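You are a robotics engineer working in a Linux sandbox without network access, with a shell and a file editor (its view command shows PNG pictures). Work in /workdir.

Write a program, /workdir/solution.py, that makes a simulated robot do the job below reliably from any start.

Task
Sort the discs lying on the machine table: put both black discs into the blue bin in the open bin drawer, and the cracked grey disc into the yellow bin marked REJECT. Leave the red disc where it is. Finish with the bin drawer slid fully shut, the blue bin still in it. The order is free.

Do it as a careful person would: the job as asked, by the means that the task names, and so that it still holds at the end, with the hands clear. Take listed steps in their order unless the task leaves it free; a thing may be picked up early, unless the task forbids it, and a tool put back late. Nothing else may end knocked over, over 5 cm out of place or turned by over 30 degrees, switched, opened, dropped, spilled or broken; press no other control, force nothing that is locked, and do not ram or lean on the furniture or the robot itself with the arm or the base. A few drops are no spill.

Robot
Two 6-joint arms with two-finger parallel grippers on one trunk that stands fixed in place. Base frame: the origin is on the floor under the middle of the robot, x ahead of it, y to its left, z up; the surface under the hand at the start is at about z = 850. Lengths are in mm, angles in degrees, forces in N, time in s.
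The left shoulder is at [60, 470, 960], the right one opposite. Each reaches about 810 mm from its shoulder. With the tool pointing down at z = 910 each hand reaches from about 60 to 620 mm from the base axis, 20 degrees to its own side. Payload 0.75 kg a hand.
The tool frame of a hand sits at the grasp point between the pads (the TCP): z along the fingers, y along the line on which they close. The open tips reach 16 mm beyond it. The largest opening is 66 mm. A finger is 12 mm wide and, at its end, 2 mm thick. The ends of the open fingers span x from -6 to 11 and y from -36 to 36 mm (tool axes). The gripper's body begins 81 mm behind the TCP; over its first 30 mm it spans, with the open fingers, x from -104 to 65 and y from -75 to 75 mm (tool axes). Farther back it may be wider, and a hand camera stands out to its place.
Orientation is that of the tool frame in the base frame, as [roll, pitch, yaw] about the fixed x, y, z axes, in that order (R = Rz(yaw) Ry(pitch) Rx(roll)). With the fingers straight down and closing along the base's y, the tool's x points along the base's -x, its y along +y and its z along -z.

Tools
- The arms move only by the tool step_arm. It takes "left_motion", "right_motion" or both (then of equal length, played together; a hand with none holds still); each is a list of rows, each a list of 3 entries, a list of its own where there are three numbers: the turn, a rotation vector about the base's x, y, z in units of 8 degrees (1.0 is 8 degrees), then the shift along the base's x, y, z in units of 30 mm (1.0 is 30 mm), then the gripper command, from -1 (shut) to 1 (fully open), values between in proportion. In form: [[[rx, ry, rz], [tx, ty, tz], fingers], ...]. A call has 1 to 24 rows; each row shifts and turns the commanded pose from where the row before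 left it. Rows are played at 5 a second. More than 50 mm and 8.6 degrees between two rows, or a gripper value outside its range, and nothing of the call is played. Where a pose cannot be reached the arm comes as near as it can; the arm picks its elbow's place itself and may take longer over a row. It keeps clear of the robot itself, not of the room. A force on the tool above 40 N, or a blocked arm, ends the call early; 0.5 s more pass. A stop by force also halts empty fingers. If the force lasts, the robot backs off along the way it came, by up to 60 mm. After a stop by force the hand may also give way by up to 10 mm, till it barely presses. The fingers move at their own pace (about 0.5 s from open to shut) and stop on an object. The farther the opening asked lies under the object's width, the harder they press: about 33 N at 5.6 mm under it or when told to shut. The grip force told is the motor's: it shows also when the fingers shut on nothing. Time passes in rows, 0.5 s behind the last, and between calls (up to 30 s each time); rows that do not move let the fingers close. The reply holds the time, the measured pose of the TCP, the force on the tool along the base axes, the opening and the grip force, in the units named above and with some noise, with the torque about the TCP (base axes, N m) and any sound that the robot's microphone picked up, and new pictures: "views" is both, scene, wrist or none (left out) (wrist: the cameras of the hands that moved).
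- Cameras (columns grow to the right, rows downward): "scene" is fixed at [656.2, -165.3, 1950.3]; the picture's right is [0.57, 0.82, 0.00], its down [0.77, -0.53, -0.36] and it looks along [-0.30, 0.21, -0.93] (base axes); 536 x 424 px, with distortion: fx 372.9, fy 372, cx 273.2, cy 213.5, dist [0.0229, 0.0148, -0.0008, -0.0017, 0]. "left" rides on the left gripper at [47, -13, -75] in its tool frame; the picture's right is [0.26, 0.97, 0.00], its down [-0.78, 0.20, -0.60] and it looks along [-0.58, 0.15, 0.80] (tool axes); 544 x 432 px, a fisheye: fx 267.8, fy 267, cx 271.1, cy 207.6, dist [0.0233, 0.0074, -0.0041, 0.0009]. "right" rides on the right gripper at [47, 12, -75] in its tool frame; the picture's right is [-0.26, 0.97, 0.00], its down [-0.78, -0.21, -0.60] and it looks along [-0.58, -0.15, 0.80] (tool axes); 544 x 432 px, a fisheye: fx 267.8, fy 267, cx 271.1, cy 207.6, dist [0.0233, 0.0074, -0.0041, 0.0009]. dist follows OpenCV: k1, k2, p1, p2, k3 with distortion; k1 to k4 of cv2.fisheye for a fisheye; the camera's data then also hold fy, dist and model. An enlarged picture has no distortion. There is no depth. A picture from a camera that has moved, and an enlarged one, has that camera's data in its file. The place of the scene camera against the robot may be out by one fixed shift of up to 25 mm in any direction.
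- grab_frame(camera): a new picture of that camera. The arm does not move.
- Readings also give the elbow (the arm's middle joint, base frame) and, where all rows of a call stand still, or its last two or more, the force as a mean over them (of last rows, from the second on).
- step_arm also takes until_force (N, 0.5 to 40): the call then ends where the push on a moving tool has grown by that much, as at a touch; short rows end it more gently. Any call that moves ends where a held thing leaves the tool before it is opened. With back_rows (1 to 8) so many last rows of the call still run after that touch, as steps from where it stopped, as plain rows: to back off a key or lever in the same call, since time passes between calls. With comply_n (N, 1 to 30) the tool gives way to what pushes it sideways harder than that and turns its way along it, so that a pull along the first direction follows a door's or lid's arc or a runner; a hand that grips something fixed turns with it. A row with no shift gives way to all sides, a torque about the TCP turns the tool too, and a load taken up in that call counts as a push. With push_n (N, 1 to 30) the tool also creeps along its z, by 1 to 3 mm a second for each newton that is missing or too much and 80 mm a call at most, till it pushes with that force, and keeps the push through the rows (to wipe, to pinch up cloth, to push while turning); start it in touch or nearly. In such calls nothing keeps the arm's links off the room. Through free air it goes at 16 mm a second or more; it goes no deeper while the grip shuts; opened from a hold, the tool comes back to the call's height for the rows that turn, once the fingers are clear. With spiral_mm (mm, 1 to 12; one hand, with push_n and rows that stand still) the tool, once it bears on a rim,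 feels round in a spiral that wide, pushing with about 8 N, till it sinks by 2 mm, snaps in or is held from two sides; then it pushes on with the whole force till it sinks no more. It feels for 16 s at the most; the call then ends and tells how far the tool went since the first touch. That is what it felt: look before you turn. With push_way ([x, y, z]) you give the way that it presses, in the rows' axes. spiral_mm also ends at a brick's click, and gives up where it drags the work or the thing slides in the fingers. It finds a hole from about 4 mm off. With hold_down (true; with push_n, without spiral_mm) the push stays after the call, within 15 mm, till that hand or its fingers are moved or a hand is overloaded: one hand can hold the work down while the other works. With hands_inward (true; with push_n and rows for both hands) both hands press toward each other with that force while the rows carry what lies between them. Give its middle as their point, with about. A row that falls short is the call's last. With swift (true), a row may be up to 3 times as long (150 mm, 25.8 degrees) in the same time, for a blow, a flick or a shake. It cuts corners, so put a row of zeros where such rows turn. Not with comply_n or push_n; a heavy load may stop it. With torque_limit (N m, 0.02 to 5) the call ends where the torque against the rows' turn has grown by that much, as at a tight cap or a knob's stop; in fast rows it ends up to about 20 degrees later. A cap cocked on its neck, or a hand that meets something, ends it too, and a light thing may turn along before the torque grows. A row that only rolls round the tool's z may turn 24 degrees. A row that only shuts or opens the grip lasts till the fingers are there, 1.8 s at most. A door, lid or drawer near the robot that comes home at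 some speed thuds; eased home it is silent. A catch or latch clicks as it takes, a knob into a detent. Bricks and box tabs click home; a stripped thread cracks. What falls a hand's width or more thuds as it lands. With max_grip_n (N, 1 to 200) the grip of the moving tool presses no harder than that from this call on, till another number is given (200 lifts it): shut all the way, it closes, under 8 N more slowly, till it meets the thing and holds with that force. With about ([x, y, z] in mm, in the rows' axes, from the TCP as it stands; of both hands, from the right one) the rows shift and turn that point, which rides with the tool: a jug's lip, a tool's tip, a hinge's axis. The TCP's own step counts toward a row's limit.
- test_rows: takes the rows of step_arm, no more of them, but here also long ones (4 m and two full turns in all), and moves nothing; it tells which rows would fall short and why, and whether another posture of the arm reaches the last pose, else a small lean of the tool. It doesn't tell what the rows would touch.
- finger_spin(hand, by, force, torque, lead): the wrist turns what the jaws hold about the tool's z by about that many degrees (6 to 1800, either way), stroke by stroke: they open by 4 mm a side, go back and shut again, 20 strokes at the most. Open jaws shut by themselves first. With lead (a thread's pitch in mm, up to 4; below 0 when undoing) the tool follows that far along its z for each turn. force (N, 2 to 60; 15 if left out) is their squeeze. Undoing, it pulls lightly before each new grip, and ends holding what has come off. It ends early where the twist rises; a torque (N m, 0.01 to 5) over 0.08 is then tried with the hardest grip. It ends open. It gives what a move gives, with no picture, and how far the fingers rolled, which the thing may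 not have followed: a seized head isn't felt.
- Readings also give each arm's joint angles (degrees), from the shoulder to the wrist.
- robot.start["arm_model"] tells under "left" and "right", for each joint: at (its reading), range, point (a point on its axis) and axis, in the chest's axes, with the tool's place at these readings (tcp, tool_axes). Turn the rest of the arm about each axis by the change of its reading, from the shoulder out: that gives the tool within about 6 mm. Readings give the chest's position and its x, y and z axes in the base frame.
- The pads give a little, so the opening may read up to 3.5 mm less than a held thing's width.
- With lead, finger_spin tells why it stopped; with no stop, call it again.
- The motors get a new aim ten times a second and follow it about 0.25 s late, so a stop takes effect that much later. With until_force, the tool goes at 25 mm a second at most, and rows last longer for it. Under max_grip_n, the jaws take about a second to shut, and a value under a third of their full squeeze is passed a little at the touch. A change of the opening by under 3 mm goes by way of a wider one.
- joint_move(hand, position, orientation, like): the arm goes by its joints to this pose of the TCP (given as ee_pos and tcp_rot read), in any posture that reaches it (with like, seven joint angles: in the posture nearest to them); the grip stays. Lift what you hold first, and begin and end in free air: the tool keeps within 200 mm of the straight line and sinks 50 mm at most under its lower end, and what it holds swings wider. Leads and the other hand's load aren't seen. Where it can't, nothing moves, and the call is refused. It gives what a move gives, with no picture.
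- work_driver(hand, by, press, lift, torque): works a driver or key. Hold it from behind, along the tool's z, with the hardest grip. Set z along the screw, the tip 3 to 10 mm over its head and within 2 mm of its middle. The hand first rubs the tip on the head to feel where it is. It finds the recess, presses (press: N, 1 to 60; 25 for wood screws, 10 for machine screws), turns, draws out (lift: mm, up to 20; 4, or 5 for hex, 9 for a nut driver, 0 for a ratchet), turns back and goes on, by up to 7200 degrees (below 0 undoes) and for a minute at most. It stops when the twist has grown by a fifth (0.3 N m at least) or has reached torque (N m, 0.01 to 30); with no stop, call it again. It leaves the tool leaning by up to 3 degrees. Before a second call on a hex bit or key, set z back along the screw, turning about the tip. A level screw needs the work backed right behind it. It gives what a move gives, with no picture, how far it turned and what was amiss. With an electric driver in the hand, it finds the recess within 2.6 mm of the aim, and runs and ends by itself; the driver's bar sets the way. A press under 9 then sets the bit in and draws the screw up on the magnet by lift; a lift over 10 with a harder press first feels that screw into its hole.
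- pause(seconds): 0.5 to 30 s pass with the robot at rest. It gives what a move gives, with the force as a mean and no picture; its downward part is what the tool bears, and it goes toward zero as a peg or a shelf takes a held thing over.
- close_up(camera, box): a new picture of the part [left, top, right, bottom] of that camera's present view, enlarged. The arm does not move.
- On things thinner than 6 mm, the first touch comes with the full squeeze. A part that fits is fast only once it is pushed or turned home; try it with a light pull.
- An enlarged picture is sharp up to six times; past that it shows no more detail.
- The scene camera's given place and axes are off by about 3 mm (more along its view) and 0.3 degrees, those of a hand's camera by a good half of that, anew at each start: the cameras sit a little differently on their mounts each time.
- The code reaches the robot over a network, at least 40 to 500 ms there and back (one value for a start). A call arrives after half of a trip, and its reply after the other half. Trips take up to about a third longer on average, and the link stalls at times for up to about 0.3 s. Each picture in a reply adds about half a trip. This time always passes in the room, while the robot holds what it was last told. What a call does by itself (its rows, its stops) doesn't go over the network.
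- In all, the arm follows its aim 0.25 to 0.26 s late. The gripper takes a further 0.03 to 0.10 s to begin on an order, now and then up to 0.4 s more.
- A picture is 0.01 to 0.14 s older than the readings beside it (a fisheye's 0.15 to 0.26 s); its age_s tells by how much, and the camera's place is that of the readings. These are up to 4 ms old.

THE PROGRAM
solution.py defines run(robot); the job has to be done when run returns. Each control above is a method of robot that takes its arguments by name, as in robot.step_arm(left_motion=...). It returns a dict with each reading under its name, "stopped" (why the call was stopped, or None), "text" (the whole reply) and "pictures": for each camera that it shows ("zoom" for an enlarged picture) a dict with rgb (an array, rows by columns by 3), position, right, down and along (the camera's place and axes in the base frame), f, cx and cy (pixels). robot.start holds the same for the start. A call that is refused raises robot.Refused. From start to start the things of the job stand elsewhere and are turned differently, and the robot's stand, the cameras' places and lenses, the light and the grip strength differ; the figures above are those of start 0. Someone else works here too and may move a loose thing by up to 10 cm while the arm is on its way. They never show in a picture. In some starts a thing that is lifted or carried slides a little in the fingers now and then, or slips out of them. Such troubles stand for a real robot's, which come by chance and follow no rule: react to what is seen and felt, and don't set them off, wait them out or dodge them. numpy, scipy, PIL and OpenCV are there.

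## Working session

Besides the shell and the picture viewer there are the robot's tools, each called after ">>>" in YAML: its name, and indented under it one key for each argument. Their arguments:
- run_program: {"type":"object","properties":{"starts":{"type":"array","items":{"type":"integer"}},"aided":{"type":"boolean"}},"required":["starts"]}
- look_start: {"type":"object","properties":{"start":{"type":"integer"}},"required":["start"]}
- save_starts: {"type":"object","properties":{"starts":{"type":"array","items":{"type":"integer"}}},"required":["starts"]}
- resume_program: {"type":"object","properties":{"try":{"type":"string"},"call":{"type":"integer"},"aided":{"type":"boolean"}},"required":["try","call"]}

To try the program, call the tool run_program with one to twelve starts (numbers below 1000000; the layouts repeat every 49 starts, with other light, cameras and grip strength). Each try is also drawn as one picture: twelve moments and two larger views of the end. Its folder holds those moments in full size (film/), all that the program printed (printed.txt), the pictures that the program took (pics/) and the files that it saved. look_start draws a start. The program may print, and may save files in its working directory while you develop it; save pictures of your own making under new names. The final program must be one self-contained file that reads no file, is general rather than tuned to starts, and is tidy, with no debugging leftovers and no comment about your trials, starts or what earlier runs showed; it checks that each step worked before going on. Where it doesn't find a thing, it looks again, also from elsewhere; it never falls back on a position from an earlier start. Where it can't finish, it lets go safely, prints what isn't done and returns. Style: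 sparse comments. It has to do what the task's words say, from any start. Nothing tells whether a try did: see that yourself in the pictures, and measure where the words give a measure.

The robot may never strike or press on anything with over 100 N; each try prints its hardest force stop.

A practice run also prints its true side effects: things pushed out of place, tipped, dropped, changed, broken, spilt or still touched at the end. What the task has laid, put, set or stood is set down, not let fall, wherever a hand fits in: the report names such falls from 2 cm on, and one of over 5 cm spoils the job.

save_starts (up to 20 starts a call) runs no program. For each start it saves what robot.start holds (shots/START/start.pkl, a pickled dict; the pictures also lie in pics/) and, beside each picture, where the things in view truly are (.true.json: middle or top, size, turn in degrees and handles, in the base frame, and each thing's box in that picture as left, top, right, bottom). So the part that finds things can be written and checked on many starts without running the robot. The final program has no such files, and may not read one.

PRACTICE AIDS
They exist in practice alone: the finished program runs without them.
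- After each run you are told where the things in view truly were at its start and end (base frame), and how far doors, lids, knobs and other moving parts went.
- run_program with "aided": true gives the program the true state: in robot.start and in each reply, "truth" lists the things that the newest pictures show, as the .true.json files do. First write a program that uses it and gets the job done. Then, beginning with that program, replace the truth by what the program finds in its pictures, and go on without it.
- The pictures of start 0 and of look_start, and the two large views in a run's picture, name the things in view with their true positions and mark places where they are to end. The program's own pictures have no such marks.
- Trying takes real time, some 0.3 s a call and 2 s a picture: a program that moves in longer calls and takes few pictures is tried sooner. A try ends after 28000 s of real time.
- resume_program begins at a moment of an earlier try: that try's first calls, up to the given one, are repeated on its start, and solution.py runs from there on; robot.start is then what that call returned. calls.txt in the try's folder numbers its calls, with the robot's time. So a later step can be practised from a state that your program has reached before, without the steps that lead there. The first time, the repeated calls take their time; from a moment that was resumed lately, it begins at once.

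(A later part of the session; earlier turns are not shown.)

>>> run_program:
  starts: [61,62,63,64,65,66,67,68,69,70,71,72]

```text
start 61: the program ran to its end; ended at 577 s after 335 calls; force stops 0; side effects: none; picture: runs/018_start61/film.png
truly, at the start (base frame, mm): black disc middle [515.0, -121.0, 852.0], turned 27.0 degrees; blue bin middle [713.0, 387.0, 902.0], turned -90.0 degrees; black disc middle [376.0, 243.0, 852.0], turned -81.0 degrees; grey disc middle [397.0, -134.0, 852.0], turned 165.0 degrees; parts bin middle [486.0, -354.0, 889.0], turned -29.0 degrees; bin drawer middle [699.0, 250.0, 884.0], slid to 170.0 (shut 0.0, open 170.0); red disc middle [412.0, 318.0, 852.0], turned -90.0 degrees
truly, at the end (base frame, mm): black disc middle [890.0, 391.0, 872.0], turned 7.0 degrees; blue bin middle [879.0, 387.0, 902.0], turned -89.0 degrees; black disc middle [877.0, 398.0, 867.0], turned -156.0 degrees; grey disc middle [478.0, -354.0, 855.0], turned 107.0 degrees; parts bin middle [486.0, -354.0, 889.0], turned -29.0 degrees; bin drawer middle [869.0, 250.0, 884.0], slid to -0.0 (shut 0.0, open 170.0)
truly, parts that move: bin drawer slides from 0 (shut) to 170 (open) mm: 170 at the start, 0 to 170 on the way, -0 at the end; top machine drawer slides from 0 (shut) to 360 (open) mm: 0 at the start, 0 to 0 on the way, 0 at the end; suction pen button slides from 0 (shut) to 3 (open) mm: -0 at the start, -0 to -0 on the way, -0 at the end; upper locking lever turns from 0 (shut) to 42 (open) degrees: -0 at the start, -0 to -0 on the way, -0 at the end; lower locking lever turns from 0 (shut) to 36 (open) degrees: 0 at the start, 0 to 0 on the way, 0 at the end; second cupboard door turns from 0 (shut)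 to 110 (open) degrees: 0 at the start, 0 to 0 on the way, 0 at the end
[230] STOP stopped in row 5 (left hand): the held thing left the tool; the commanded pose is now the measured one
[231] Looking again: the disc slipped out of the fingers
[335] Done: the discs are sorted and the drawer is shut.

start 62: the program ran to its end; ended at 477 s after 260 calls; force stops 0; side effects: none; picture: runs/018_start62/film.png
truly, at the start (base frame, mm): black disc middle [314.0, -12.0, 852.0], turned -117.0 degrees; blue bin middle [664.0, 337.0, 902.0], turned -90.0 degrees; black disc middle [470.0, 157.0, 852.0], turned 39.0 degrees; grey disc middle [359.0, -121.0, 852.0], turned 133.0 degrees; parts bin middle [483.0, -70.0, 889.0], turned -95.0 degrees; bin drawer middle [649.0, 200.0, 884.0], slid to 170.0 (shut 0.0, open 170.0); red disc middle [312.0, 400.0, 852.0], turned -90.0 degrees
truly, at the end (base frame, mm): black disc middle [838.0, 338.0, 867.0], turned -177.0 degrees; blue bin middle [834.0, 337.0, 902.0], turned -90.0 degrees; black disc middle [832.0, 342.0, 872.0], turned -50.0 degrees; grey disc middle [481.0, -69.0, 855.0], turned -173.0 degrees; parts bin middle [483.0, -70.0, 889.0], turned -95.0 degrees; bin drawer middle [819.0, 200.0, 884.0], slid to -0.0 (shut 0.0, open 170.0); red disc middle [312.0, 400.0, 852.0], turned -90.0 degrees
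truly, parts that move: bin drawer slides from 0 (shut) to 170 (open) mm: 170 at the start, 0 to 170 on the way, -0 at the end; top machine drawer slides from 0 (shut) to 360 (open) mm: 0 at the start, 0 to 0 on the way, 0 at the end; suction pen button slides from 0 (shut) to 3 (open) mm: -0 at the start, -0 to -0 on the way, -0 at the end; parts scale tare button slides from 0 (shut) to 2 (open) mm: -0 at the start, -0 to -0 on the way, -0 at the end; upper locking lever turns from 0 (shut) to 42 (open) degrees: -0 at the start, -0 to -0 on the way, -0 at the end; lower locking lever turns from 0 (shut) to 36 (open) degrees: 0 at the start, 0 to 0 on the way, 0 at the end
[260] Done: the discs are sorted and the drawer is shut.

start 63: the program ran to its end; ended at 474 s after 275 calls; force stops 2, the hardest at 44 N; side effects: none; picture: runs/018_start63/film.png
truly, at the start (base frame, mm): black disc middle [349.0, 103.0, 852.0], turned -6.0 degrees; blue bin middle [663.0, 337.0, 902.0], turned -90.0 degrees; black disc middle [261.0, 324.0, 852.0], turned 83.0 degrees; grey disc middle [459.0, 66.0, 852.0], turned -90.0 degrees; parts bin middle [444.0, -229.0, 889.0], turned 21.0 degrees; bin drawer middle [649.0, 200.0, 884.0], slid to 170.0 (shut 0.0, open 170.0); red disc middle [362.0, 502.0, 852.0], turned -90.0 degrees
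truly, at the end (base frame, mm): black disc middle [830.0, 346.0, 872.0], turned -68.0 degrees; blue bin middle [829.0, 337.0, 902.0], turned -90.0 degrees; black disc middle [841.0, 337.0, 867.0], turned -21.0 degrees; grey disc middle [435.0, -233.0, 855.0], turned -112.0 degrees; parts bin middle [445.0, -229.0, 889.0], turned 21.0 degrees; bin drawer middle [819.0, 200.0, 884.0], slid to -0.0 (shut 0.0, open 170.0); red disc middle [362.0, 502.0, 852.0], turned -90.0 degrees
truly, parts that move: bin drawer slides from 0 (shut) to 170 (open) mm: 170 at the start, 0 to 170 on the way, -0 at the end; top machine drawer slides from 0 (shut) to 360 (open) mm: 0 at the start, 0 to 0 on the way, 0 at the end; suction pen button slides from 0 (shut) to 3 (open) mm: -0 at the start, -0 to -0 on the way, -0 at the end; upper locking lever turns from 0 (shut) to 42 (open) degrees: -0 at the start, -0 to -0 on the way, -0 at the end; lower locking lever turns from 0 (shut) to 36 (open) degrees: 0 at the start, 0 to 0 on the way, 0 at the end; first cupboard door turns from 0 (shut) to 110 (open) degrees: 0 at the start, 0 to 0 on the way, 0 at the end
[52] STOP stopped in row 1 (left hand): the force on the tool passed its limit at 44 N (the readings are from after the stop); the commanded pose is now the mea
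[58] STOP stopped in row 6 (left hand): the held thing left the tool; the commanded pose is now the measured one
[59] Looking again: the disc slipped out of the fingers
[265] STOP stopped in row 1 (left hand): the force on the tool passed its limit at 40 N (the readings are from after the stop); the commanded pose is now the mea
[275] Done: the discs are sorted and the drawer is shut.

start 64: the program ran to its end; ended at 375 s after 243 calls; force stops 1, the hardest at 40 N; side effects: none; picture: runs/018_start64/film.png
truly, at the start (base frame, mm): black disc middle [436.0, 154.0, 852.0], turned 98.0 degrees; blue bin middle [713.0, 337.0, 902.0], turned -90.0 degrees; black disc middle [447.0, 218.0, 852.0], turned 152.0 degrees; grey disc middle [303.0, 38.0, 852.0], turned -163.0 degrees; parts bin middle [416.0, -195.0, 889.0], turned 92.0 degrees; bin drawer middle [699.0, 200.0, 884.0], slid to 170.0 (shut 0.0, open 170.0); red disc middle [338.0, 400.0, 852.0], turned -90.0 degrees
truly, at the end (base frame, mm): black disc middle [870.0, 343.0, 867.0], turned 68.0 degrees; blue bin middle [879.0, 338.0, 902.0], turned -90.0 degrees; black disc middle [879.0, 338.0, 872.0], turned 77.0 degrees; grey disc middle [420.0, -200.0, 855.0], turned -100.0 degrees; parts bin middle [416.0, -196.0, 889.0], turned 92.0 degrees; bin drawer middle [869.0, 200.0, 884.0], slid to -0.0 (shut 0.0, open 170.0); red disc middle [338.0, 400.0, 852.0], turned -90.0 degrees
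truly, parts that move: bin drawer slides from 0 (shut) to 170 (open) mm: 170 at the start, 0 to 170 on the way, -0 at the end; top machine drawer slides from 0 (shut) to 360 (open) mm: 0 at the start, 0 to 0 on the way, 0 at the end; suction pen button slides from 0 (shut) to 3 (open) mm: -0 at the start, -0 to -0 on the way, -0 at the end; second cupboard door turns from 0 (shut) to 110 (open) degrees: 0 at the start, 0 to 0 on the way, 0 at the end; upper locking lever turns from 0 (shut) to 42 (open) degrees: -0 at the start, -0 to -0 on the way, -0 at the end; lower locking lever turns from 0 (shut) to 36 (open) degrees: 0 at the start, 0 to 0 on the way, 0 at the end
[233] STOP stopped in row 1 (left hand): the force on the tool passed its limit at 40 N (the readings are from after the stop); the commanded pose is now the mea
[243] Done: the discs are sorted and the drawer is shut.

start 65: the program ran to its end; ended at 500 s after 279 calls; force stops 2, the hardest at 40 N; side effects: none; picture: runs/018_start65/film.png
truly, at the start (base frame, mm): black disc middle [414.0, -94.0, 852.0], turned 62.0 degrees; blue bin middle [663.0, 337.0, 902.0], turned -90.0 degrees; black disc middle [330.0, -100.0, 852.0], turned -24.0 degrees; grey disc middle [291.0, -343.0, 852.0], turned 159.0 degrees; parts bin middle [456.0, -293.0, 889.0], turned -171.0 degrees; bin drawer middle [649.0, 200.0, 884.0], slid to 170.0 (shut 0.0, open 170.0); red disc middle [362.0, 226.0, 852.0], turned -90.0 degrees
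truly, at the end (base frame, mm): black disc middle [832.0, 358.0, 872.0], turned 8.0 degrees; blue bin middle [829.0, 337.0, 902.0], turned -90.0 degrees; black disc middle [833.0, 340.0, 867.0], turned -100.0 degrees; grey disc middle [451.0, -290.0, 855.0], turned 153.0 degrees; parts bin middle [456.0, -293.0, 889.0], turned -171.0 degrees; bin drawer middle [819.0, 200.0, 884.0], slid to -0.0 (shut 0.0, open 170.0)
truly, parts that move: bin drawer slides from 0 (shut) to 170 (open) mm: 170 at the start, 0 to 170 on the way, -0 at the end; top machine drawer slides from 0 (shut) to 360 (open) mm: 0 at the start, 0 to 0 on the way, 0 at the end; suction pen button slides from 0 (shut) to 3 (open) mm: -0 at the start, -0 to -0 on the way, -0 at the end; lower machine drawer slides from 0 (shut) to 360 (open) mm: 0 at the start, 0 to 0 on the way, 0 at the end; upper locking lever turns from 0 (shut) to 42 (open) degrees: -0 at the start, -0 to -0 on the way, -0 at the end; lower locking lever turns from 0 (shut) to 36 (open) degrees: 0 at the start, 0 to 0 on the way, 0 at the end
[59] STOP stopped in row 1 (right hand): the force on the tool passed its limit at 40 N (the readings are from after the stop); the commanded pose is now the me
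[115] Looking again: the disc slipped out of the fingers
[269] STOP stopped in row 1 (left hand): the force on the tool passed its limit at 40 N (the readings are from after the stop); the commanded pose is now the mea
[279] Done: the discs are sorted and the drawer is shut.

start 66: the program ran to its end; ended at 366 s after 238 calls; force stops 1, the hardest at 40 N; side effects: none; picture: runs/018_start66/film.png
truly, at the start (base frame, mm): black disc middle [349.0, 170.0, 852.0], turned -128.0 degrees; blue bin middle [663.0, 337.0, 902.0], turned -90.0 degrees; black disc middle [447.0, 256.0, 852.0], turned -72.0 degrees; grey disc middle [275.0, -111.0, 852.0], turned 8.0 degrees; parts bin middle [407.0, -340.0, 889.0], turned 152.0 degrees; bin drawer middle [649.0, 200.0, 884.0], slid to 170.0 (shut 0.0, open 170.0); red disc middle [313.0, 400.0, 852.0], turned -90.0 degrees
truly, at the end (base frame, mm): black disc middle [830.0, 343.0, 872.0], turned 171.0 degrees; blue bin middle [829.0, 338.0, 902.0], turned -90.0 degrees; black disc middle [832.0, 340.0, 867.0], turned -144.0 degrees; grey disc middle [399.0, -341.0, 855.0], turned -50.0 degrees; parts bin middle [404.0, -341.0, 889.0], turned 152.0 degrees; bin drawer middle [819.0, 200.0, 884.0], slid to -0.0 (shut 0.0, open 170.0); red disc middle [313.0, 400.0, 852.0], turned -90.0 degrees
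truly, parts that move: bin drawer slides from 0 (shut) to 170 (open) mm: 170 at the start, 0 to 170 on the way, -0 at the end; top machine drawer slides from 0 (shut) to 360 (open) mm: 0 at the start, 0 to 0 on the way, 0 at the end; suction pen button slides from 0 (shut) to 3 (open) mm: -0 at the start, -0 to -0 on the way, -0 at the end; lower machine drawer slides from 0 (shut) to 360 (open) mm: 0 at the start, 0 to 0 on the way, 0 at the end; upper locking lever turns from 0 (shut) to 42 (open) degrees: -0 at the start, -0 to -0 on the way, -0 at the end; lower locking lever turns from 0 (shut) to 36 (open) degrees: 0 at the start, 0 to 0 on the way, 0 at the end
[228] STOP stopped in row 1 (left hand): the force on the tool passed its limit at 40 N (the readings are from after the stop); the commanded pose is now the mea
[238] Done: the discs are sorted and the drawer is shut.

start 67: the program ran to its end; ended at 437 s after 248 calls; force stops 1, the hardest at 40 N; side effects: none; picture: runs/018_start67/film.png
truly, at the start (base frame, mm): black disc middle [391.0, -169.0, 852.0], turned -96.0 degrees; blue bin middle [663.0, 337.0, 902.0], turned -90.0 degrees; black disc middle [389.0, -17.0, 852.0], turned 142.0 degrees; grey disc middle [335.0, -249.0, 852.0], turned -142.0 degrees; parts bin middle [437.0, -452.0, 889.0], turned -166.0 degrees; bin drawer middle [649.0, 200.0, 884.0], slid to 170.0 (shut 0.0, open 170.0); red disc middle [362.0, 201.0, 852.0], turned -90.0 degrees
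truly, at the end (base frame, mm): black disc middle [833.0, 353.0, 872.0], turned -122.0 degrees; blue bin middle [828.0, 338.0, 902.0], turned -90.0 degrees; black disc middle [833.0, 340.0, 867.0], turned 83.0 degrees; grey disc middle [436.0, -453.0, 855.0], turned -142.0 degrees; parts bin middle [437.0, -452.0, 889.0], turned -166.0 degrees; bin drawer middle [819.0, 200.0, 884.0], slid to -0.0 (shut 0.0, open 170.0)
truly, parts that move: bin drawer slides from 0 (shut) to 170 (open) mm: 170 at the start, 0 to 170 on the way, -0 at the end; top machine drawer slides from 0 (shut) to 360 (open) mm: 0 at the start, 0 to 0 on the way, 0 at the end; suction pen button slides from 0 (shut) to 3 (open) mm: -0 at the start, -0 to -0 on the way, -0 at the end; upper locking lever turns from 0 (shut) to 42 (open) degrees: -0 at the start, -0 to -0 on the way, -0 at the end; lower locking lever turns from 0 (shut) to 36 (open) degrees: 0 at the start, 0 to 0 on the way, 0 at the end
[238] STOP stopped in row 1 (left hand): the force on the tool passed its limit at 40 N (the readings are from after the stop); the commanded pose is now the mea
[248] Done: the discs are sorted and the drawer is shut.

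start 68: the program ran to its end; ended at 471 s after 245 calls; force stops 1, the hardest at 40 N; side effects: none; picture: runs/018_start68/film.png
truly, at the start (base frame, mm): black disc middle [471.0, 114.0, 852.0], turned 169.0 degrees; blue bin middle [663.0, 337.0, 902.0], turned -90.0 degrees; black disc middle [413.0, 199.0, 852.0], turned -36.0 degrees; grey disc middle [387.0, 20.0, 852.0], turned 80.0 degrees; parts bin middle [411.0, -259.0, 889.0], turned -162.0 degrees; bin drawer middle [649.0, 200.0, 884.0], slid to 170.0 (shut 0.0, open 170.0); red disc middle [423.0, 400.0, 852.0], turned -90.0 degrees
truly, at the end (base frame, mm): black disc middle [830.0, 335.0, 872.0], turned 68.0 degrees; blue bin middle [828.0, 338.0, 902.0], turned -90.0 degrees; black disc middle [836.0, 337.0, 867.0], turned -112.0 degrees; grey disc middle [404.0, -260.0, 855.0], turned 69.0 degrees; parts bin middle [413.0, -261.0, 889.0], turned -161.0 degrees; bin drawer middle [819.0, 200.0, 884.0], slid to -0.0 (shut 0.0, open 170.0)
truly, parts that move: bin drawer slides from 0 (shut) to 170 (open) mm: 170 at the start, 0 to 170 on the way, -0 at the end; suction pen button slides from 0 (shut) to 3 (open) mm: -0 at the start, -0 to -0 on the way, -0 at the end; top machine drawer slides from 0 (shut) to 360 (open) mm: 0 at the start, 0 to 0 on the way, 0 at the end; lower machine drawer slides from 0 (shut) to 360 (open) mm: 0 at the start, 0 to 0 on the way, 0 at the end; second cupboard door turns from 0 (shut) to 110 (open) degrees: 0 at the start, 0 to 0 on the way, 0 at the end; upper locking lever turns from 0 (shut) to 42 (open) degrees: -0 at the start, -0 to -0 on the way, -0 at the end; lower locking lever turns from 0 (shut) to 36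 (open) degrees: 0 at the start, 0 to 0 on the way, 0 at the end
[235] STOP stopped in row 1 (left hand): the force on the tool passed its limit at 40 N (the readings are from after the stop); the commanded pose is now the mea
[245] Done: the discs are sorted and the drawer is shut.

start 69: the program ran to its end; ended at 382 s after 233 calls; force stops 1, the hardest at 40 N; side effects: none; picture: runs/018_start69/film.png
truly, at the start (base frame, mm): black disc middle [345.0, -4.0, 852.0], turned -121.0 degrees; blue bin middle [664.0, 337.0, 902.0], turned -90.0 degrees; black disc middle [281.0, 73.0, 852.0], turned -58.0 degrees; grey disc middle [464.0, -272.0, 852.0], turned 85.0 degrees; parts bin middle [345.0, -393.0, 889.0], turned 94.0 degrees; bin drawer middle [649.0, 200.0, 884.0], slid to 170.0 (shut 0.0, open 170.0); red disc middle [362.0, 244.0, 852.0], turned -90.0 degrees
truly, at the end (base frame, mm): black disc middle [830.0, 340.0, 872.0], turned 179.0 degrees; blue bin middle [829.0, 337.0, 902.0], turned -90.0 degrees; black disc middle [836.0, 341.0, 867.0], turned -117.0 degrees; grey disc middle [345.0, -395.0, 855.0], turned 164.0 degrees; parts bin middle [344.0, -393.0, 889.0], turned 94.0 degrees; bin drawer middle [819.0, 200.0, 884.0], slid to -0.0 (shut 0.0, open 170.0)
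truly, parts that move: bin drawer slides from 0 (shut) to 170 (open) mm: 170 at the start, 0 to 170 on the way, -0 at the end; top machine drawer slides from 0 (shut) to 360 (open) mm: 0 at the start, 0 to 0 on the way, 0 at the end; suction pen button slides from 0 (shut) to 3 (open) mm: -0 at the start, -0 to -0 on the way, -0 at the end; upper locking lever turns from 0 (shut) to 42 (open) degrees: -0 at the start, -0 to -0 on the way, -0 at the end; lower locking lever turns from 0 (shut) to 36 (open) degrees: 0 at the start, 0 to 0 on the way, 0 at the end; second cupboard door turns from 0 (shut) to 110 (open) degrees: 0 at the start, 0 to 0 on the way, 0 at the end
[223] STOP stopped in row 1 (left hand): the force on the tool passed its limit at 40 N (the readings are from after the stop); the commanded pose is now the mea
[233] Done: the discs are sorted and the drawer is shut.

start 70: the program ran to its end; ended at 435 s after 246 calls; force stops 0; side effects: none; picture: runs/018_start70/film.png
truly, at the start (base frame, mm): black disc middle [491.0, -46.0, 852.0], turned -29.0 degrees; blue bin middle [664.0, 337.0, 902.0], turned -90.0 degrees; black disc middle [443.0, 196.0, 852.0], turned 79.0 degrees; grey disc middle [408.0, -109.0, 852.0], turned 40.0 degrees; parts bin middle [451.0, -229.0, 889.0], turned -2.0 degrees; bin drawer middle [649.0, 200.0, 884.0], slid to 170.0 (shut 0.0, open 170.0); red disc middle [415.0, 400.0, 852.0], turned -90.0 degrees
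truly, at the end (base frame, mm): black disc middle [829.0, 349.0, 872.0], turned -86.0 degrees; blue bin middle [828.0, 338.0, 902.0], turned -90.0 degrees; black disc middle [834.0, 340.0, 867.0], turned -11.0 degrees; grey disc middle [451.0, -229.0, 855.0], turned 129.0 degrees; parts bin middle [451.0, -229.0, 889.0], turned -2.0 degrees; bin drawer middle [819.0, 200.0, 884.0], slid to -0.0 (shut 0.0, open 170.0)
truly, parts that move: bin drawer slides from 0 (shut) to 170 (open) mm: 170 at the start, 0 to 170 on the way, -0 at the end; suction pen button slides from 0 (shut) to 3 (open) mm: -0 at the start, -0 to -0 on the way, -0 at the end; top machine drawer slides from 0 (shut) to 360 (open) mm: 0 at the start, 0 to 0 on the way, 0 at the end; upper locking lever turns from 0 (shut) to 42 (open) degrees: -0 at the start, -0 to -0 on the way, -0 at the end; lower locking lever turns from 0 (shut) to 36 (open) degrees: 0 at the start, 0 to 0 on the way, 0 at the end
[246] Done: the discs are sorted and the drawer is shut.

start 71: the program ran to its end; ended at 498 s after 350 calls; force stops 0; side effects: black disc was let fall 4 cm into its place; picture: runs/018_start71/film.png
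truly, at the start (base frame, mm): black disc middle [529.0, -106.0, 852.0], turned -111.0 degrees; blue bin middle [714.0, 287.0, 902.0], turned -90.0 degrees; black disc middle [405.0, 169.0, 852.0], turned 4.0 degrees; grey disc middle [464.0, -281.0, 852.0], turned 142.0 degrees; parts bin middle [514.0, -453.0, 889.0], turned -11.0 degrees; bin drawer middle [699.0, 150.0, 884.0], slid to 170.0 (shut 0.0, open 170.0); red disc middle [412.0, 257.0, 852.0], turned -90.0 degrees
truly, at the end (base frame, mm): black disc middle [866.0, 293.0, 867.0], turned 38.0 degrees; blue bin middle [880.0, 287.0, 902.0], turned -90.0 degrees; black disc middle [916.0, 287.0, 867.0], turned 115.0 degrees; grey disc middle [513.0, -453.0, 855.0], turned 118.0 degrees; parts bin middle [514.0, -453.0, 889.0], turned -11.0 degrees; bin drawer middle [869.0, 150.0, 884.0], slid to -0.0 (shut 0.0, open 170.0)
truly, parts that move: bin drawer slides from 0 (shut) to 170 (open) mm: 170 at the start, 0 to 170 on the way, -0 at the end; top machine drawer slides from 0 (shut) to 360 (open) mm: 0 at the start, 0 to 0 on the way, 0 at the end; suction pen button slides from 0 (shut) to 3 (open) mm: -0 at the start, -0 to -0 on the way, -0 at the end; upper locking lever turns from 0 (shut) to 42 (open) degrees: -0 at the start, -0 to -0 on the way, -0 at the end; lower locking lever turns from 0 (shut) to 36 (open) degrees: 0 at the start, 0 to 0 on the way, 0 at the end; second cupboard door turns from 0 (shut) to 110 (open) degrees: 0 at the start, 0 to 0 on the way, 0 at the end
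[125] STOP stopped in row 10 (left hand): the held thing left the tool; the commanded pose is now the measured one
[126] The black disc slipped out of the fingers at the blue bin.
[240] STOP stopped in row 4 (left hand): the held thing left the tool; the commanded pose is now the measured one
[241] Looking again: the disc slipped out of the fingers
[350] Done: the discs are sorted and the drawer is shut.

start 72: the program ran to its end; ended at 372 s after 243 calls; force stops 1, the hardest at 40 N; side effects: none; picture: runs/018_start72/film.png
truly, at the start (base frame, mm): black disc middle [404.0, 44.0, 852.0], turned 141.0 degrees; blue bin middle [663.0, 337.0, 902.0], turned -90.0 degrees; black disc middle [350.0, 296.0, 852.0], turned -52.0 degrees; grey disc middle [467.0, 36.0, 852.0], turned 80.0 degrees; parts bin middle [462.0, -196.0, 889.0], turned -162.0 degrees; bin drawer middle [649.0, 200.0, 884.0], slid to 170.0 (shut 0.0, open 170.0); red disc middle [441.0, 400.0, 852.0], turned -90.0 degrees
truly, at the end (base frame, mm): black disc middle [830.0, 341.0, 872.0], turned 80.0 degrees; blue bin middle [829.0, 337.0, 902.0], turned -90.0 degrees; black disc middle [835.0, 340.0, 867.0], turned -128.0 degrees; grey disc middle [449.0, -197.0, 855.0], turned 68.0 degrees; parts bin middle [464.0, -195.0, 889.0], turned -162.0 degrees; bin drawer middle [819.0, 200.0, 884.0], slid to -0.0 (shut 0.0, open 170.0)
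truly, parts that move: bin drawer slides from 0 (shut) to 170 (open) mm: 170 at the start, 0 to 170 on the way, -0 at the end; top machine drawer slides from 0 (shut) to 360 (open) mm: 0 at the start, 0 to 0 on the way, 0 at the end; suction pen button slides from 0 (shut) to 3 (open) mm: -0 at the start, -0 to -0 on the way, -0 at the end; upper locking lever turns from 0 (shut) to 42 (open) degrees: -0 at the start, -0 to -0 on the way, -0 at the end; lower locking lever turns from 0 (shut) to 36 (open) degrees: 0 at the start, 0 to 0 on the way, 0 at the end
[57] STOP stopped in row 1 (left hand): the force on the tool passed its limit at 40 N (the readings are from after the stop); the commanded pose is now the mea
[243] Done: the discs are sorted and the drawer is shut.
```

>>> run_program:
  starts: [73,74,75,76,77,78,79,80,81,82,83,98]

```text
start 73: the program ran to its end; ended at 501 s after 289 calls; force stops 1, the hardest at 40 N; side effects: none; picture: runs/019_start73/film.png
truly, at the start (base frame, mm): black disc middle [273.0, 188.0, 852.0], turned -164.0 degrees; blue bin middle [663.0, 337.0, 902.0], turned -90.0 degrees; black disc middle [473.0, 387.0, 852.0], turned -172.0 degrees; grey disc middle [370.0, -26.0, 852.0], turned -11.0 degrees; parts bin middle [368.0, -151.0, 889.0], turned 150.0 degrees; bin drawer middle [649.0, 200.0, 884.0], slid to 170.0 (shut 0.0, open 170.0); red disc middle [362.0, 489.0, 852.0], turned -90.0 degrees
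truly, at the end (base frame, mm): black disc middle [831.0, 343.0, 872.0], turned 39.0 degrees; blue bin middle [830.0, 337.0, 902.0], turned -90.0 degrees; black disc middle [838.0, 335.0, 867.0], turned -38.0 degrees; grey disc middle [361.0, -151.0, 855.0], turned 49.0 degrees; parts bin middle [368.0, -150.0, 889.0], turned 150.0 degrees; bin drawer middle [819.0, 200.0, 884.0], slid to -0.0 (shut 0.0, open 170.0); red disc middle [362.0, 489.0, 852.0], turned -90.0 degrees
truly, parts that move: bin drawer slides from 0 (shut) to 170 (open) mm: 170 at the start, 0 to 170 on the way, -0 at the end; suction pen button slides from 0 (shut) to 3 (open) mm: -0 at the start, -0 to -0 on the way, -0 at the end; top machine drawer slides from 0 (shut) to 360 (open) mm: 0 at the start, 0 to 0 on the way, 0 at the end; second cupboard door turns from 0 (shut) to 110 (open) degrees: 0 at the start, 0 to 0 on the way, 0 at the end; upper locking lever turns from 0 (shut) to 42 (open) degrees: -0 at the start, -0 to -0 on the way, -0 at the end; lower locking lever turns from 0 (shut) to 36 (open) degrees: 0 at the start, 0 to 0 on the way, 0 at the end
[128] STOP stopped in row 5 (left hand): the held thing left the tool; the commanded pose is now the measured one
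[129] Looking again: the disc slipped out of the fingers
[279] STOP stopped in row 1 (left hand): the force on the tool passed its limit at 40 N (the readings are from after the stop); the commanded pose is now the mea
[289] Done: the discs are sorted and the drawer is shut.

start 74: the program ran to its end; ended at 521 s after 293 calls; force stops 1, the hardest at 40 N; side effects: none; picture: runs/019_start74/film.png
truly, at the start (base frame, mm): black disc middle [493.0, -53.0, 852.0], turned 38.0 degrees; blue bin middle [664.0, 287.0, 902.0], turned -90.0 degrees; black disc middle [435.0, 81.0, 852.0], turned 27.0 degrees; grey disc middle [397.0, -60.0, 852.0], turned 73.0 degrees; parts bin middle [484.0, -312.0, 889.0], turned -121.0 degrees; bin drawer middle [649.0, 150.0, 884.0], slid to 170.0 (shut 0.0, open 170.0); red disc middle [466.0, 350.0, 852.0], turned -90.0 degrees
truly, at the end (base frame, mm): black disc middle [841.0, 311.0, 872.0], turned -46.0 degrees; blue bin middle [830.0, 288.0, 902.0], turned -90.0 degrees; black disc middle [844.0, 286.0, 867.0], turned -57.0 degrees; grey disc middle [478.0, -312.0, 855.0], turned 101.0 degrees; parts bin middle [484.0, -312.0, 889.0], turned -121.0 degrees; bin drawer middle [819.0, 150.0, 884.0], slid to -0.0 (shut 0.0, open 170.0)
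truly, parts that move: bin drawer slides from 0 (shut) to 170 (open) mm: 170 at the start, 0 to 170 on the way, -0 at the end; top machine drawer slides from 0 (shut) to 360 (open) mm: 0 at the start, 0 to 0 on the way, 0 at the end; suction pen button slides from 0 (shut) to 3 (open) mm: -0 at the start, -0 to -0 on the way, -0 at the end; upper locking lever turns from 0 (shut) to 42 (open) degrees: -0 at the start, -0 to -0 on the way, -0 at the end; lower locking lever turns from 0 (shut) to 36 (open) degrees: 0 at the start, 0 to 0 on the way, 0 at the end
[188] STOP stopped in row 4 (left hand): the held thing left the tool; the commanded pose is now the measured one
[189] Looking again: the disc slipped out of the fingers
[283] STOP stopped in row 1 (left hand): the force on the tool passed its limit at 40 N (the readings are from after the stop); the commanded pose is now the mea
[293] Done: the discs are sorted and the drawer is shut.

start 75: the program ran to its end; ended at 531 s after 284 calls; force stops 1, the hardest at 47 N; side effects: none; picture: runs/019_start75/film.png
truly, at the start (base frame, mm): black disc middle [354.0, 133.0, 852.0], turned -29.0 degrees; blue bin middle [663.0, 337.0, 902.0], turned -90.0 degrees; black disc middle [312.0, 467.0, 852.0], turned -161.0 degrees; grey disc middle [422.0, -38.0, 852.0], turned -44.0 degrees; parts bin middle [430.0, -177.0, 889.0], turned -69.0 degrees; bin drawer middle [649.0, 200.0, 884.0], slid to 170.0 (shut 0.0, open 170.0); red disc middle [362.0, 540.0, 852.0], turned -90.0 degrees
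truly, at the end (base frame, mm): black disc middle [829.0, 340.0, 872.0], turned -129.0 degrees; blue bin middle [828.0, 337.0, 902.0], turned -90.0 degrees; black disc middle [833.0, 340.0, 867.0], turned 109.0 degrees; grey disc middle [427.0, -183.0, 855.0], turned 10.0 degrees; parts bin middle [427.0, -179.0, 889.0], turned -69.0 degrees; bin drawer middle [819.0, 200.0, 884.0], slid to -0.0 (shut 0.0, open 170.0); red disc middle [362.0, 540.0, 852.0], turned -90.0 degrees
truly, parts that move: bin drawer slides from 0 (shut) to 170 (open) mm: 170 at the start, 0 to 170 on the way, -0 at the end; top machine drawer slides from 0 (shut) to 360 (open) mm: 0 at the start, 0 to 0 on the way, 0 at the end; suction pen button slides from 0 (shut) to 3 (open) mm: -0 at the start, -0 to -0 on the way, -0 at the end; upper locking lever turns from 0 (shut) to 42 (open) degrees: -0 at the start, -0 to -0 on the way, -0 at the end; lower locking lever turns from 0 (shut) to 36 (open) degrees: 0 at the start, 0 to 0 on the way, 0 at the end; first cupboard door turns from 0 (shut) to 110 (open) degrees: 0 at the start, 0 to 0 on the way, 0 at the end
[114] STOP stopped in row 1 (left hand): the force on the tool passed its limit at 47 N (the readings are from after the stop); the commanded pose is now the mea
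[180] STOP stopped in row 4 (left hand): the held thing left the tool; the commanded pose is now the measured one
[181] Looking again: the disc slipped out of the fingers
[284] Done: the discs are sorted and the drawer is shut.

start 76: the program ran to its end; ended at 580 s after 308 calls; force stops 1, the hardest at 40 N; side effects: none; picture: runs/019_start76/film.png
truly, at the start (base frame, mm): black disc middle [352.0, 143.0, 852.0], turned 66.0 degrees; blue bin middle [663.0, 337.0, 902.0], turned -90.0 degrees; black disc middle [473.0, 171.0, 852.0], turned 172.0 degrees; grey disc middle [439.0, -36.0, 852.0], turned -31.0 degrees; parts bin middle [571.0, -200.0, 889.0], turned -90.0 degrees; bin drawer middle [649.0, 200.0, 884.0], slid to 170.0 (shut 0.0, open 170.0); red disc middle [452.0, 400.0, 852.0], turned -90.0 degrees
truly, at the end (base frame, mm): black disc middle [835.0, 342.0, 867.0], turned 8.0 degrees; blue bin middle [828.0, 338.0, 902.0], turned -90.0 degrees; black disc middle [833.0, 350.0, 872.0], turned 84.0 degrees; grey disc middle [578.0, -290.0, 855.0], turned 54.0 degrees; parts bin middle [584.0, -280.0, 889.0], turned -90.0 degrees; bin drawer middle [819.0, 200.0, 884.0], slid to -0.0 (shut 0.0, open 170.0)
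truly, parts that move: bin drawer slides from 0 (shut) to 170 (open) mm: 170 at the start, 0 to 170 on the way, -0 at the end; top machine drawer slides from 0 (shut) to 360 (open) mm: 0 at the start, 0 to 0 on the way, 0 at the end; suction pen button slides from 0 (shut) to 3 (open) mm: -0 at the start, -0 to -0 on the way, -0 at the end; upper locking lever turns from 0 (shut) to 42 (open) degrees: -0 at the start, -0 to -0 on the way, -0 at the end; lower locking lever turns from 0 (shut) to 36 (open) degrees: 0 at the start, 0 to 0 on the way, 0 at the end; second cupboard door turns from 0 (shut) to 110 (open) degrees: 0 at the start, 0 to 0 on the way, 0 at the end
[41] Looking again: the yellow bin has been moved
[109] SHORT row 4 (row 4: the arm is stretched; short by 8.0 mm and 1.0 degrees)
[204] STOP stopped in row 1 (left hand): the held thing left the tool; the commanded pose is now the measured one
[205] Looking again: the disc slipped out of the fingers
[298] STOP stopped in row 1 (left hand): the force on the tool passed its limit at 40 N (the readings are from after the stop); the commanded pose is now the mea
[308] Done: the discs are sorted and the drawer is shut.

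start 77: the program ran to its end; ended at 527 s after 281 calls; force stops 2, the hardest at 40 N; side effects: none; picture: runs/019_start77/film.png
truly, at the start (base frame, mm): black disc middle [313.0, 36.0, 852.0], turned -91.0 degrees; blue bin middle [663.0, 337.0, 902.0], turned -90.0 degrees; black disc middle [346.0, -27.0, 852.0], turned 161.0 degrees; grey disc middle [318.0, -347.0, 852.0], turned 123.0 degrees; parts bin middle [458.0, -402.0, 889.0], turned 128.0 degrees; bin drawer middle [649.0, 200.0, 884.0], slid to 170.0 (shut 0.0, open 170.0); red disc middle [362.0, 231.0, 852.0], turned -90.0 degrees
truly, at the end (base frame, mm): black disc middle [835.0, 337.0, 867.0], turned -158.0 degrees; blue bin middle [828.0, 338.0, 902.0], turned -90.0 degrees; black disc middle [831.0, 344.0, 872.0], turned 71.0 degrees; grey disc middle [463.0, -329.0, 855.0], turned 73.0 degrees; parts bin middle [467.0, -331.0, 889.0], turned 130.0 degrees; bin drawer middle [819.0, 200.0, 884.0], slid to -0.0 (shut 0.0, open 170.0)
truly, parts that move: bin drawer slides from 0 (shut) to 170 (open) mm: 170 at the start, 0 to 170 on the way, -0 at the end; top machine drawer slides from 0 (shut) to 360 (open) mm: 0 at the start, 0 to 0 on the way, 0 at the end; suction pen button slides from 0 (shut) to 3 (open) mm: -0 at the start, -0 to -0 on the way, -0 at the end; upper locking lever turns from 0 (shut) to 42 (open) degrees: -0 at the start, -0 to -0 on the way, -0 at the end; lower locking lever turns from 0 (shut) to 36 (open) degrees: 0 at the start, 0 to 0 on the way, 0 at the end
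[72] STOP stopped in row 1 (right hand): the force on the tool passed its limit at 40 N (the readings are from after the stop); the commanded pose is now the me
[177] STOP stopped in row 1 (left hand): the force on the tool passed its limit at 40 N (the readings are from after the stop); the commanded pose is now the mea
[177] Looking again: the left arm was stopped on its way
[281] Done: the discs are sorted and the drawer is shut.

start 78: the program ran to its end; ended at 408 s after 235 calls; force stops 0; side effects: none; picture: runs/019_start78/film.png
truly, at the start (base frame, mm): black disc middle [296.0, -21.0, 852.0], turned 172.0 degrees; blue bin middle [663.0, 337.0, 902.0], turned -90.0 degrees; black disc middle [255.0, 142.0, 852.0], turned 118.0 degrees; grey disc middle [437.0, -203.0, 852.0], turned -56.0 degrees; parts bin middle [456.0, -342.0, 889.0], turned 48.0 degrees; bin drawer middle [649.0, 200.0, 884.0], slid to 170.0 (shut 0.0, open 170.0); red disc middle [362.0, 354.0, 852.0], turned -90.0 degrees
truly, at the end (base frame, mm): black disc middle [836.0, 342.0, 872.0], turned 111.0 degrees; blue bin middle [834.0, 337.0, 902.0], turned -90.0 degrees; black disc middle [840.0, 337.0, 867.0], turned 58.0 degrees; grey disc middle [454.0, -346.0, 855.0], turned 52.0 degrees; parts bin middle [454.0, -343.0, 889.0], turned 48.0 degrees; bin drawer middle [819.0, 200.0, 884.0], slid to -0.0 (shut 0.0, open 170.0)
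truly, parts that move: bin drawer slides from 0 (shut) to 170 (open) mm: 170 at the start, 0 to 170 on the way, -0 at the end; suction pen button slides from 0 (shut) to 3 (open) mm: -0 at the start, -0 to -0 on the way, -0 at the end; top machine drawer slides from 0 (shut) to 360 (open) mm: 0 at the start, 0 to 0 on the way, 0 at the end; upper locking lever turns from 0 (shut) to 42 (open) degrees: -0 at the start, -0 to -0 on the way, -0 at the end; lower locking lever turns from 0 (shut) to 36 (open) degrees: 0 at the start, 0 to 0 on the way, 0 at the end; second cupboard door turns from 0 (shut) to 110 (open) degrees: 0 at the start, 0 to 0 on the way, 0 at the end
[235] Done: the discs are sorted and the drawer is shut.

start 79: the program ran to its end; ended at 439 s after 241 calls; force stops 0; side effects: none; picture: runs/019_start79/film.png
truly, at the start (base frame, mm): black disc middle [412.0, -16.0, 852.0], turned 150.0 degrees; blue bin middle [713.0, 337.0, 902.0], turned -90.0 degrees; black disc middle [315.0, 234.0, 852.0], turned -123.0 degrees; grey disc middle [497.0, -94.0, 852.0], turned 49.0 degrees; parts bin middle [521.0, -278.0, 889.0], turned 66.0 degrees; bin drawer middle [699.0, 200.0, 884.0], slid to 170.0 (shut 0.0, open 170.0); red disc middle [412.0, 368.0, 852.0], turned -90.0 degrees
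truly, at the end (base frame, mm): black disc middle [887.0, 343.0, 872.0], turned 118.0 degrees; blue bin middle [880.0, 337.0, 902.0], turned -90.0 degrees; black disc middle [894.0, 345.0, 867.0], turned 164.0 degrees; grey disc middle [518.0, -283.0, 855.0], turned 100.0 degrees; parts bin middle [518.0, -279.0, 889.0], turned 66.0 degrees; bin drawer middle [869.0, 200.0, 884.0], slid to -0.0 (shut 0.0, open 170.0)
truly, parts that move: bin drawer slides from 0 (shut) to 170 (open) mm: 170 at the start, 0 to 170 on the way, -0 at the end; top machine drawer slides from 0 (shut) to 360 (open) mm: 0 at the start, 0 to 0 on the way, 0 at the end; suction pen button slides from 0 (shut) to 3 (open) mm: -0 at the start, -0 to -0 on the way, -0 at the end; upper locking lever turns from 0 (shut) to 42 (open) degrees: -0 at the start, -0 to -0 on the way, -0 at the end; lower locking lever turns from 0 (shut) to 36 (open) degrees: 0 at the start, 0 to 0 on the way, 0 at the end; second cupboard door turns from 0 (shut) to 110 (open) degrees: 0 at the start, 0 to 0 on the way, 0 at the end
[241] Done: the discs are sorted and the drawer is shut.

start 80: the program ran to its end; ended at 452 s after 242 calls; force stops 2, the hardest at 40 N; side effects: none; picture: runs/019_start80/film.png
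truly, at the start (base frame, mm): black disc middle [299.0, 86.0, 852.0], turned 171.0 degrees; blue bin middle [663.0, 337.0, 902.0], turned -90.0 degrees; black disc middle [454.0, 213.0, 852.0], turned 162.0 degrees; grey disc middle [400.0, 76.0, 852.0], turned -110.0 degrees; parts bin middle [387.0, -229.0, 889.0], turned 115.0 degrees; bin drawer middle [649.0, 200.0, 884.0], slid to 170.0 (shut 0.0, open 170.0); red disc middle [362.0, 454.0, 852.0], turned -90.0 degrees
truly, at the end (base frame, mm): black disc middle [839.0, 340.0, 867.0], turned 110.0 degrees; blue bin middle [834.0, 337.0, 902.0], turned -90.0 degrees; black disc middle [831.0, 338.0, 872.0], turned 70.0 degrees; grey disc middle [391.0, -238.0, 855.0], turned -28.0 degrees; parts bin middle [386.0, -225.0, 889.0], turned 115.0 degrees; bin drawer middle [819.0, 200.0, 884.0], slid to -0.0 (shut 0.0, open 170.0); red disc middle [362.0, 454.0, 852.0], turned -90.0 degrees
truly, parts that move: bin drawer slides from 0 (shut) to 170 (open) mm: 170 at the start, 0 to 170 on the way, -0 at the end; top machine drawer slides from 0 (shut) to 360 (open) mm: 0 at the start, 0 to 0 on the way, 0 at the end; suction pen button slides from 0 (shut) to 3 (open) mm: -0 at the start, -0 to -0 on the way, -0 at the end; upper locking lever turns from 0 (shut) to 42 (open) degrees: -0 at the start, -0 to -0 on the way, -0 at the end; lower locking lever turns from 0 (shut) to 36 (open) degrees: 0 at the start, 0 to 0 on the way, 0 at the end; second cupboard door turns from 0 (shut) to 110 (open) degrees: 0 at the start, 0 to 0 on the way, 0 at the end
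[58] STOP stopped in row 1 (left hand): the force on the tool passed its limit at 40 N (the readings are from after the stop); the commanded pose is now the mea
[75] SHORT row 5 (row 5: the arm is stretched; short by 6.0 mm and 0.0 degrees)
[118] STOP stopped in row 1 (left hand): the force on the tool passed its limit at 40 N (the readings are from after the stop); the commanded pose is now the mea
[133] SHORT row 4 (row 4: the arm is stretched; short by 10.0 mm and 1.0 degrees)
[242] Done: the discs are sorted and the drawer is shut.

start 81: the program ran to its end; ended at 444 s after 240 calls; force stops 1, the hardest at 40 N; side effects: none; picture: runs/019_start81/film.png
truly, at the start (base frame, mm): black disc middle [455.0, 228.0, 852.0], turned 10.0 degrees; blue bin middle [713.0, 337.0, 902.0], turned -90.0 degrees; black disc middle [473.0, 332.0, 852.0], turned -169.0 degrees; grey disc middle [509.0, -13.0, 852.0], turned 102.0 degrees; parts bin middle [452.0, -236.0, 889.0], turned 149.0 degrees; bin drawer middle [699.0, 200.0, 884.0], slid to 170.0 (shut 0.0, open 170.0); red disc middle [412.0, 444.0, 852.0], turned -90.0 degrees
truly, at the end (base frame, mm): black disc middle [888.0, 345.0, 867.0], turned -67.0 degrees; blue bin middle [878.0, 339.0, 902.0], turned -90.0 degrees; black disc middle [882.0, 348.0, 872.0], turned 113.0 degrees; grey disc middle [443.0, -230.0, 855.0], turned 28.0 degrees; parts bin middle [453.0, -237.0, 889.0], turned 149.0 degrees; bin drawer middle [869.0, 200.0, 884.0], slid to -0.0 (shut 0.0, open 170.0); red disc middle [412.0, 444.0, 852.0], turned -90.0 degrees
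truly, parts that move: bin drawer slides from 0 (shut) to 170 (open) mm: 170 at the start, 0 to 170 on the way, -0 at the end; top machine drawer slides from 0 (shut) to 360 (open) mm: 0 at the start, 0 to 0 on the way, 0 at the end; suction pen button slides from 0 (shut) to 3 (open) mm: -0 at the start, -0 to -0 on the way, -0 at the end; upper locking lever turns from 0 (shut) to 42 (open) degrees: -0 at the start, -0 to -0 on the way, -0 at the end; lower locking lever turns from 0 (shut) to 36 (open) degrees: 0 at the start, 0 to 0 on the way, 0 at the end
[133] STOP stopped in row 6 (left hand): the force on the tool passed its limit at 40 N (the readings are from after the stop); the commanded pose is now the mea
[240] Done: the discs are sorted and the drawer is shut.

start 82: the program ran to its end; ended at 424 s after 236 calls; force stops 1, the hardest at 40 N; side effects: none; picture: runs/019_start82/film.png
truly, at the start (base frame, mm): black disc middle [506.0, 117.0, 852.0], turned 13.0 degrees; blue bin middle [704.0, 378.0, 902.0], turned 88.0 degrees; black disc middle [399.0, 248.0, 852.0], turned 148.0 degrees; grey disc middle [341.0, -43.0, 852.0], turned 31.0 degrees; parts bin middle [481.0, -246.0, 889.0], turned -175.0 degrees; bin drawer middle [699.0, 250.0, 884.0], slid to 170.0 (shut 0.0, open 170.0); red disc middle [412.0, 365.0, 852.0], turned -90.0 degrees
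truly, at the end (base frame, mm): black disc middle [896.0, 379.0, 872.0], turned -66.0 degrees; blue bin middle [872.0, 381.0, 902.0], turned 90.0 degrees; black disc middle [888.0, 375.0, 867.0], turned 70.0 degrees; grey disc middle [476.0, -243.0, 855.0], turned 7.0 degrees; parts bin middle [481.0, -246.0, 889.0], turned -175.0 degrees; bin drawer middle [869.0, 250.0, 884.0], slid to -0.0 (shut 0.0, open 170.0)
truly, parts that move: bin drawer slides from 0 (shut) to 170 (open) mm: 170 at the start, 0 to 170 on the way, -0 at the end; top machine drawer slides from 0 (shut) to 360 (open) mm: 0 at the start, 0 to 0 on the way, 0 at the end; suction pen button slides from 0 (shut) to 3 (open) mm: -0 at the start, -0 to -0 on the way, -0 at the end; second cupboard door turns from 0 (shut) to 110 (open) degrees: 0 at the start, 0 to 0 on the way, 0 at the end; lower machine drawer slides from 0 (shut) to 360 (open) mm: 0 at the start, 0 to 0 on the way, 0 at the end; upper locking lever turns from 0 (shut) to 42 (open) degrees: -0 at the start, -0 to -0 on the way, -0 at the end; lower locking lever turns from 0 (shut) to 36 (open) degrees: 0 at the start, 0 to 0 on the way, 0 at the end
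[226] STOP stopped in row 1 (left hand): the force on the tool passed its limit at 40 N (the readings are from after the stop); the commanded pose is now the mea
[236] Done: the discs are sorted and the drawer is shut.

start 83: the program ran to its end; ended at 601 s after 352 calls; force stops 1, the hardest at 40 N; side effects: none; picture: runs/019_start83/film.png
truly, at the start (base frame, mm): black disc middle [368.0, 152.0, 852.0], turned -62.0 degrees; blue bin middle [663.0, 337.0, 902.0], turned -90.0 degrees; black disc middle [467.0, 195.0, 852.0], turned -170.0 degrees; grey disc middle [436.0, -63.0, 852.0], turned -21.0 degrees; parts bin middle [465.0, -309.0, 889.0], turned 25.0 degrees; bin drawer middle [649.0, 200.0, 884.0], slid to 170.0 (shut 0.0, open 170.0); red disc middle [362.0, 339.0, 852.0], turned -90.0 degrees
truly, at the end (base frame, mm): black disc middle [840.0, 338.0, 867.0], turned -122.0 degrees; blue bin middle [828.0, 337.0, 902.0], turned -90.0 degrees; black disc middle [830.0, 339.0, 872.0], turned -81.0 degrees; grey disc middle [463.0, -316.0, 855.0], turned -25.0 degrees; parts bin middle [466.0, -311.0, 889.0], turned 25.0 degrees; bin drawer middle [819.0, 200.0, 884.0], slid to -0.0 (shut 0.0, open 170.0)
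truly, parts that move: bin drawer slides from 0 (shut) to 170 (open) mm: 170 at the start, 0 to 170 on the way, -0 at the end; top machine drawer slides from 0 (shut) to 360 (open) mm: 0 at the start, 0 to 0 on the way, 0 at the end; suction pen button slides from 0 (shut) to 3 (open) mm: -0 at the start, -0 to -0 on the way, -0 at the end; lower machine drawer slides from 0 (shut) to 360 (open) mm: 0 at the start, 0 to 0 on the way, 0 at the end; upper locking lever turns from 0 (shut) to 42 (open) degrees: -0 at the start, -0 to -0 on the way, -0 at the end; lower locking lever turns from 0 (shut) to 36 (open) degrees: 0 at the start, 0 to 0 on the way, 0 at the end; second cupboard door turns from 0 (shut) to 110 (open) degrees: 0 at the start, 0 to 0 on the way, 0 at the end
[342] STOP stopped in row 1 (left hand): the force on the tool passed its limit at 40 N (the readings are from after the stop); the commanded pose is now the mea
[352] Done: the discs are sorted and the drawer is shut.

start 98: the program ran to its end; ended at 485 s after 242 calls; force stops 0; side effects: none; picture: runs/019_start98/film.png
truly, at the start (base frame, mm): black disc middle [495.0, 53.0, 852.0], turned 77.0 degrees; blue bin middle [664.0, 337.0, 902.0], turned -90.0 degrees; black disc middle [328.0, 158.0, 852.0], turned -112.0 degrees; grey disc middle [319.0, 54.0, 852.0], turned -84.0 degrees; parts bin middle [353.0, -143.0, 889.0], turned -5.0 degrees; bin drawer middle [649.0, 200.0, 884.0], slid to 170.0 (shut 0.0, open 170.0); red disc middle [362.0, 450.0, 852.0], turned -90.0 degrees
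truly, at the end (base frame, mm): black disc middle [830.0, 344.0, 872.0], turned -12.0 degrees; blue bin middle [829.0, 337.0, 902.0], turned -90.0 degrees; black disc middle [837.0, 339.0, 867.0], turned -173.0 degrees; grey disc middle [352.0, -146.0, 855.0], turned -119.0 degrees; parts bin middle [353.0, -143.0, 889.0], turned -5.0 degrees; bin drawer middle [819.0, 200.0, 884.0], slid to -0.0 (shut 0.0, open 170.0); red disc middle [362.0, 450.0, 852.0], turned -90.0 degrees
truly, parts that move: bin drawer slides from 0 (shut) to 170 (open) mm: 170 at the start, 0 to 170 on the way, -0 at the end; top machine drawer slides from 0 (shut) to 360 (open) mm: 0 at the start, 0 to 0 on the way, 0 at the end; suction pen button slides from 0 (shut) to 3 (open) mm: -0 at the start, -0 to -0 on the way, -0 at the end; second cupboard door turns from 0 (shut) to 110 (open) degrees: 0 at the start, 0 to 0 on the way, 0 at the end; upper locking lever turns from 0 (shut) to 42 (open) degrees: -0 at the start, -0 to -0 on the way, -0 at the end; lower locking lever turns from 0 (shut) to 36 (open) degrees: 0 at the start, 0 to 0 on the way, 0 at the end
[242] Done: the discs are sorted and the drawer is shut.
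```

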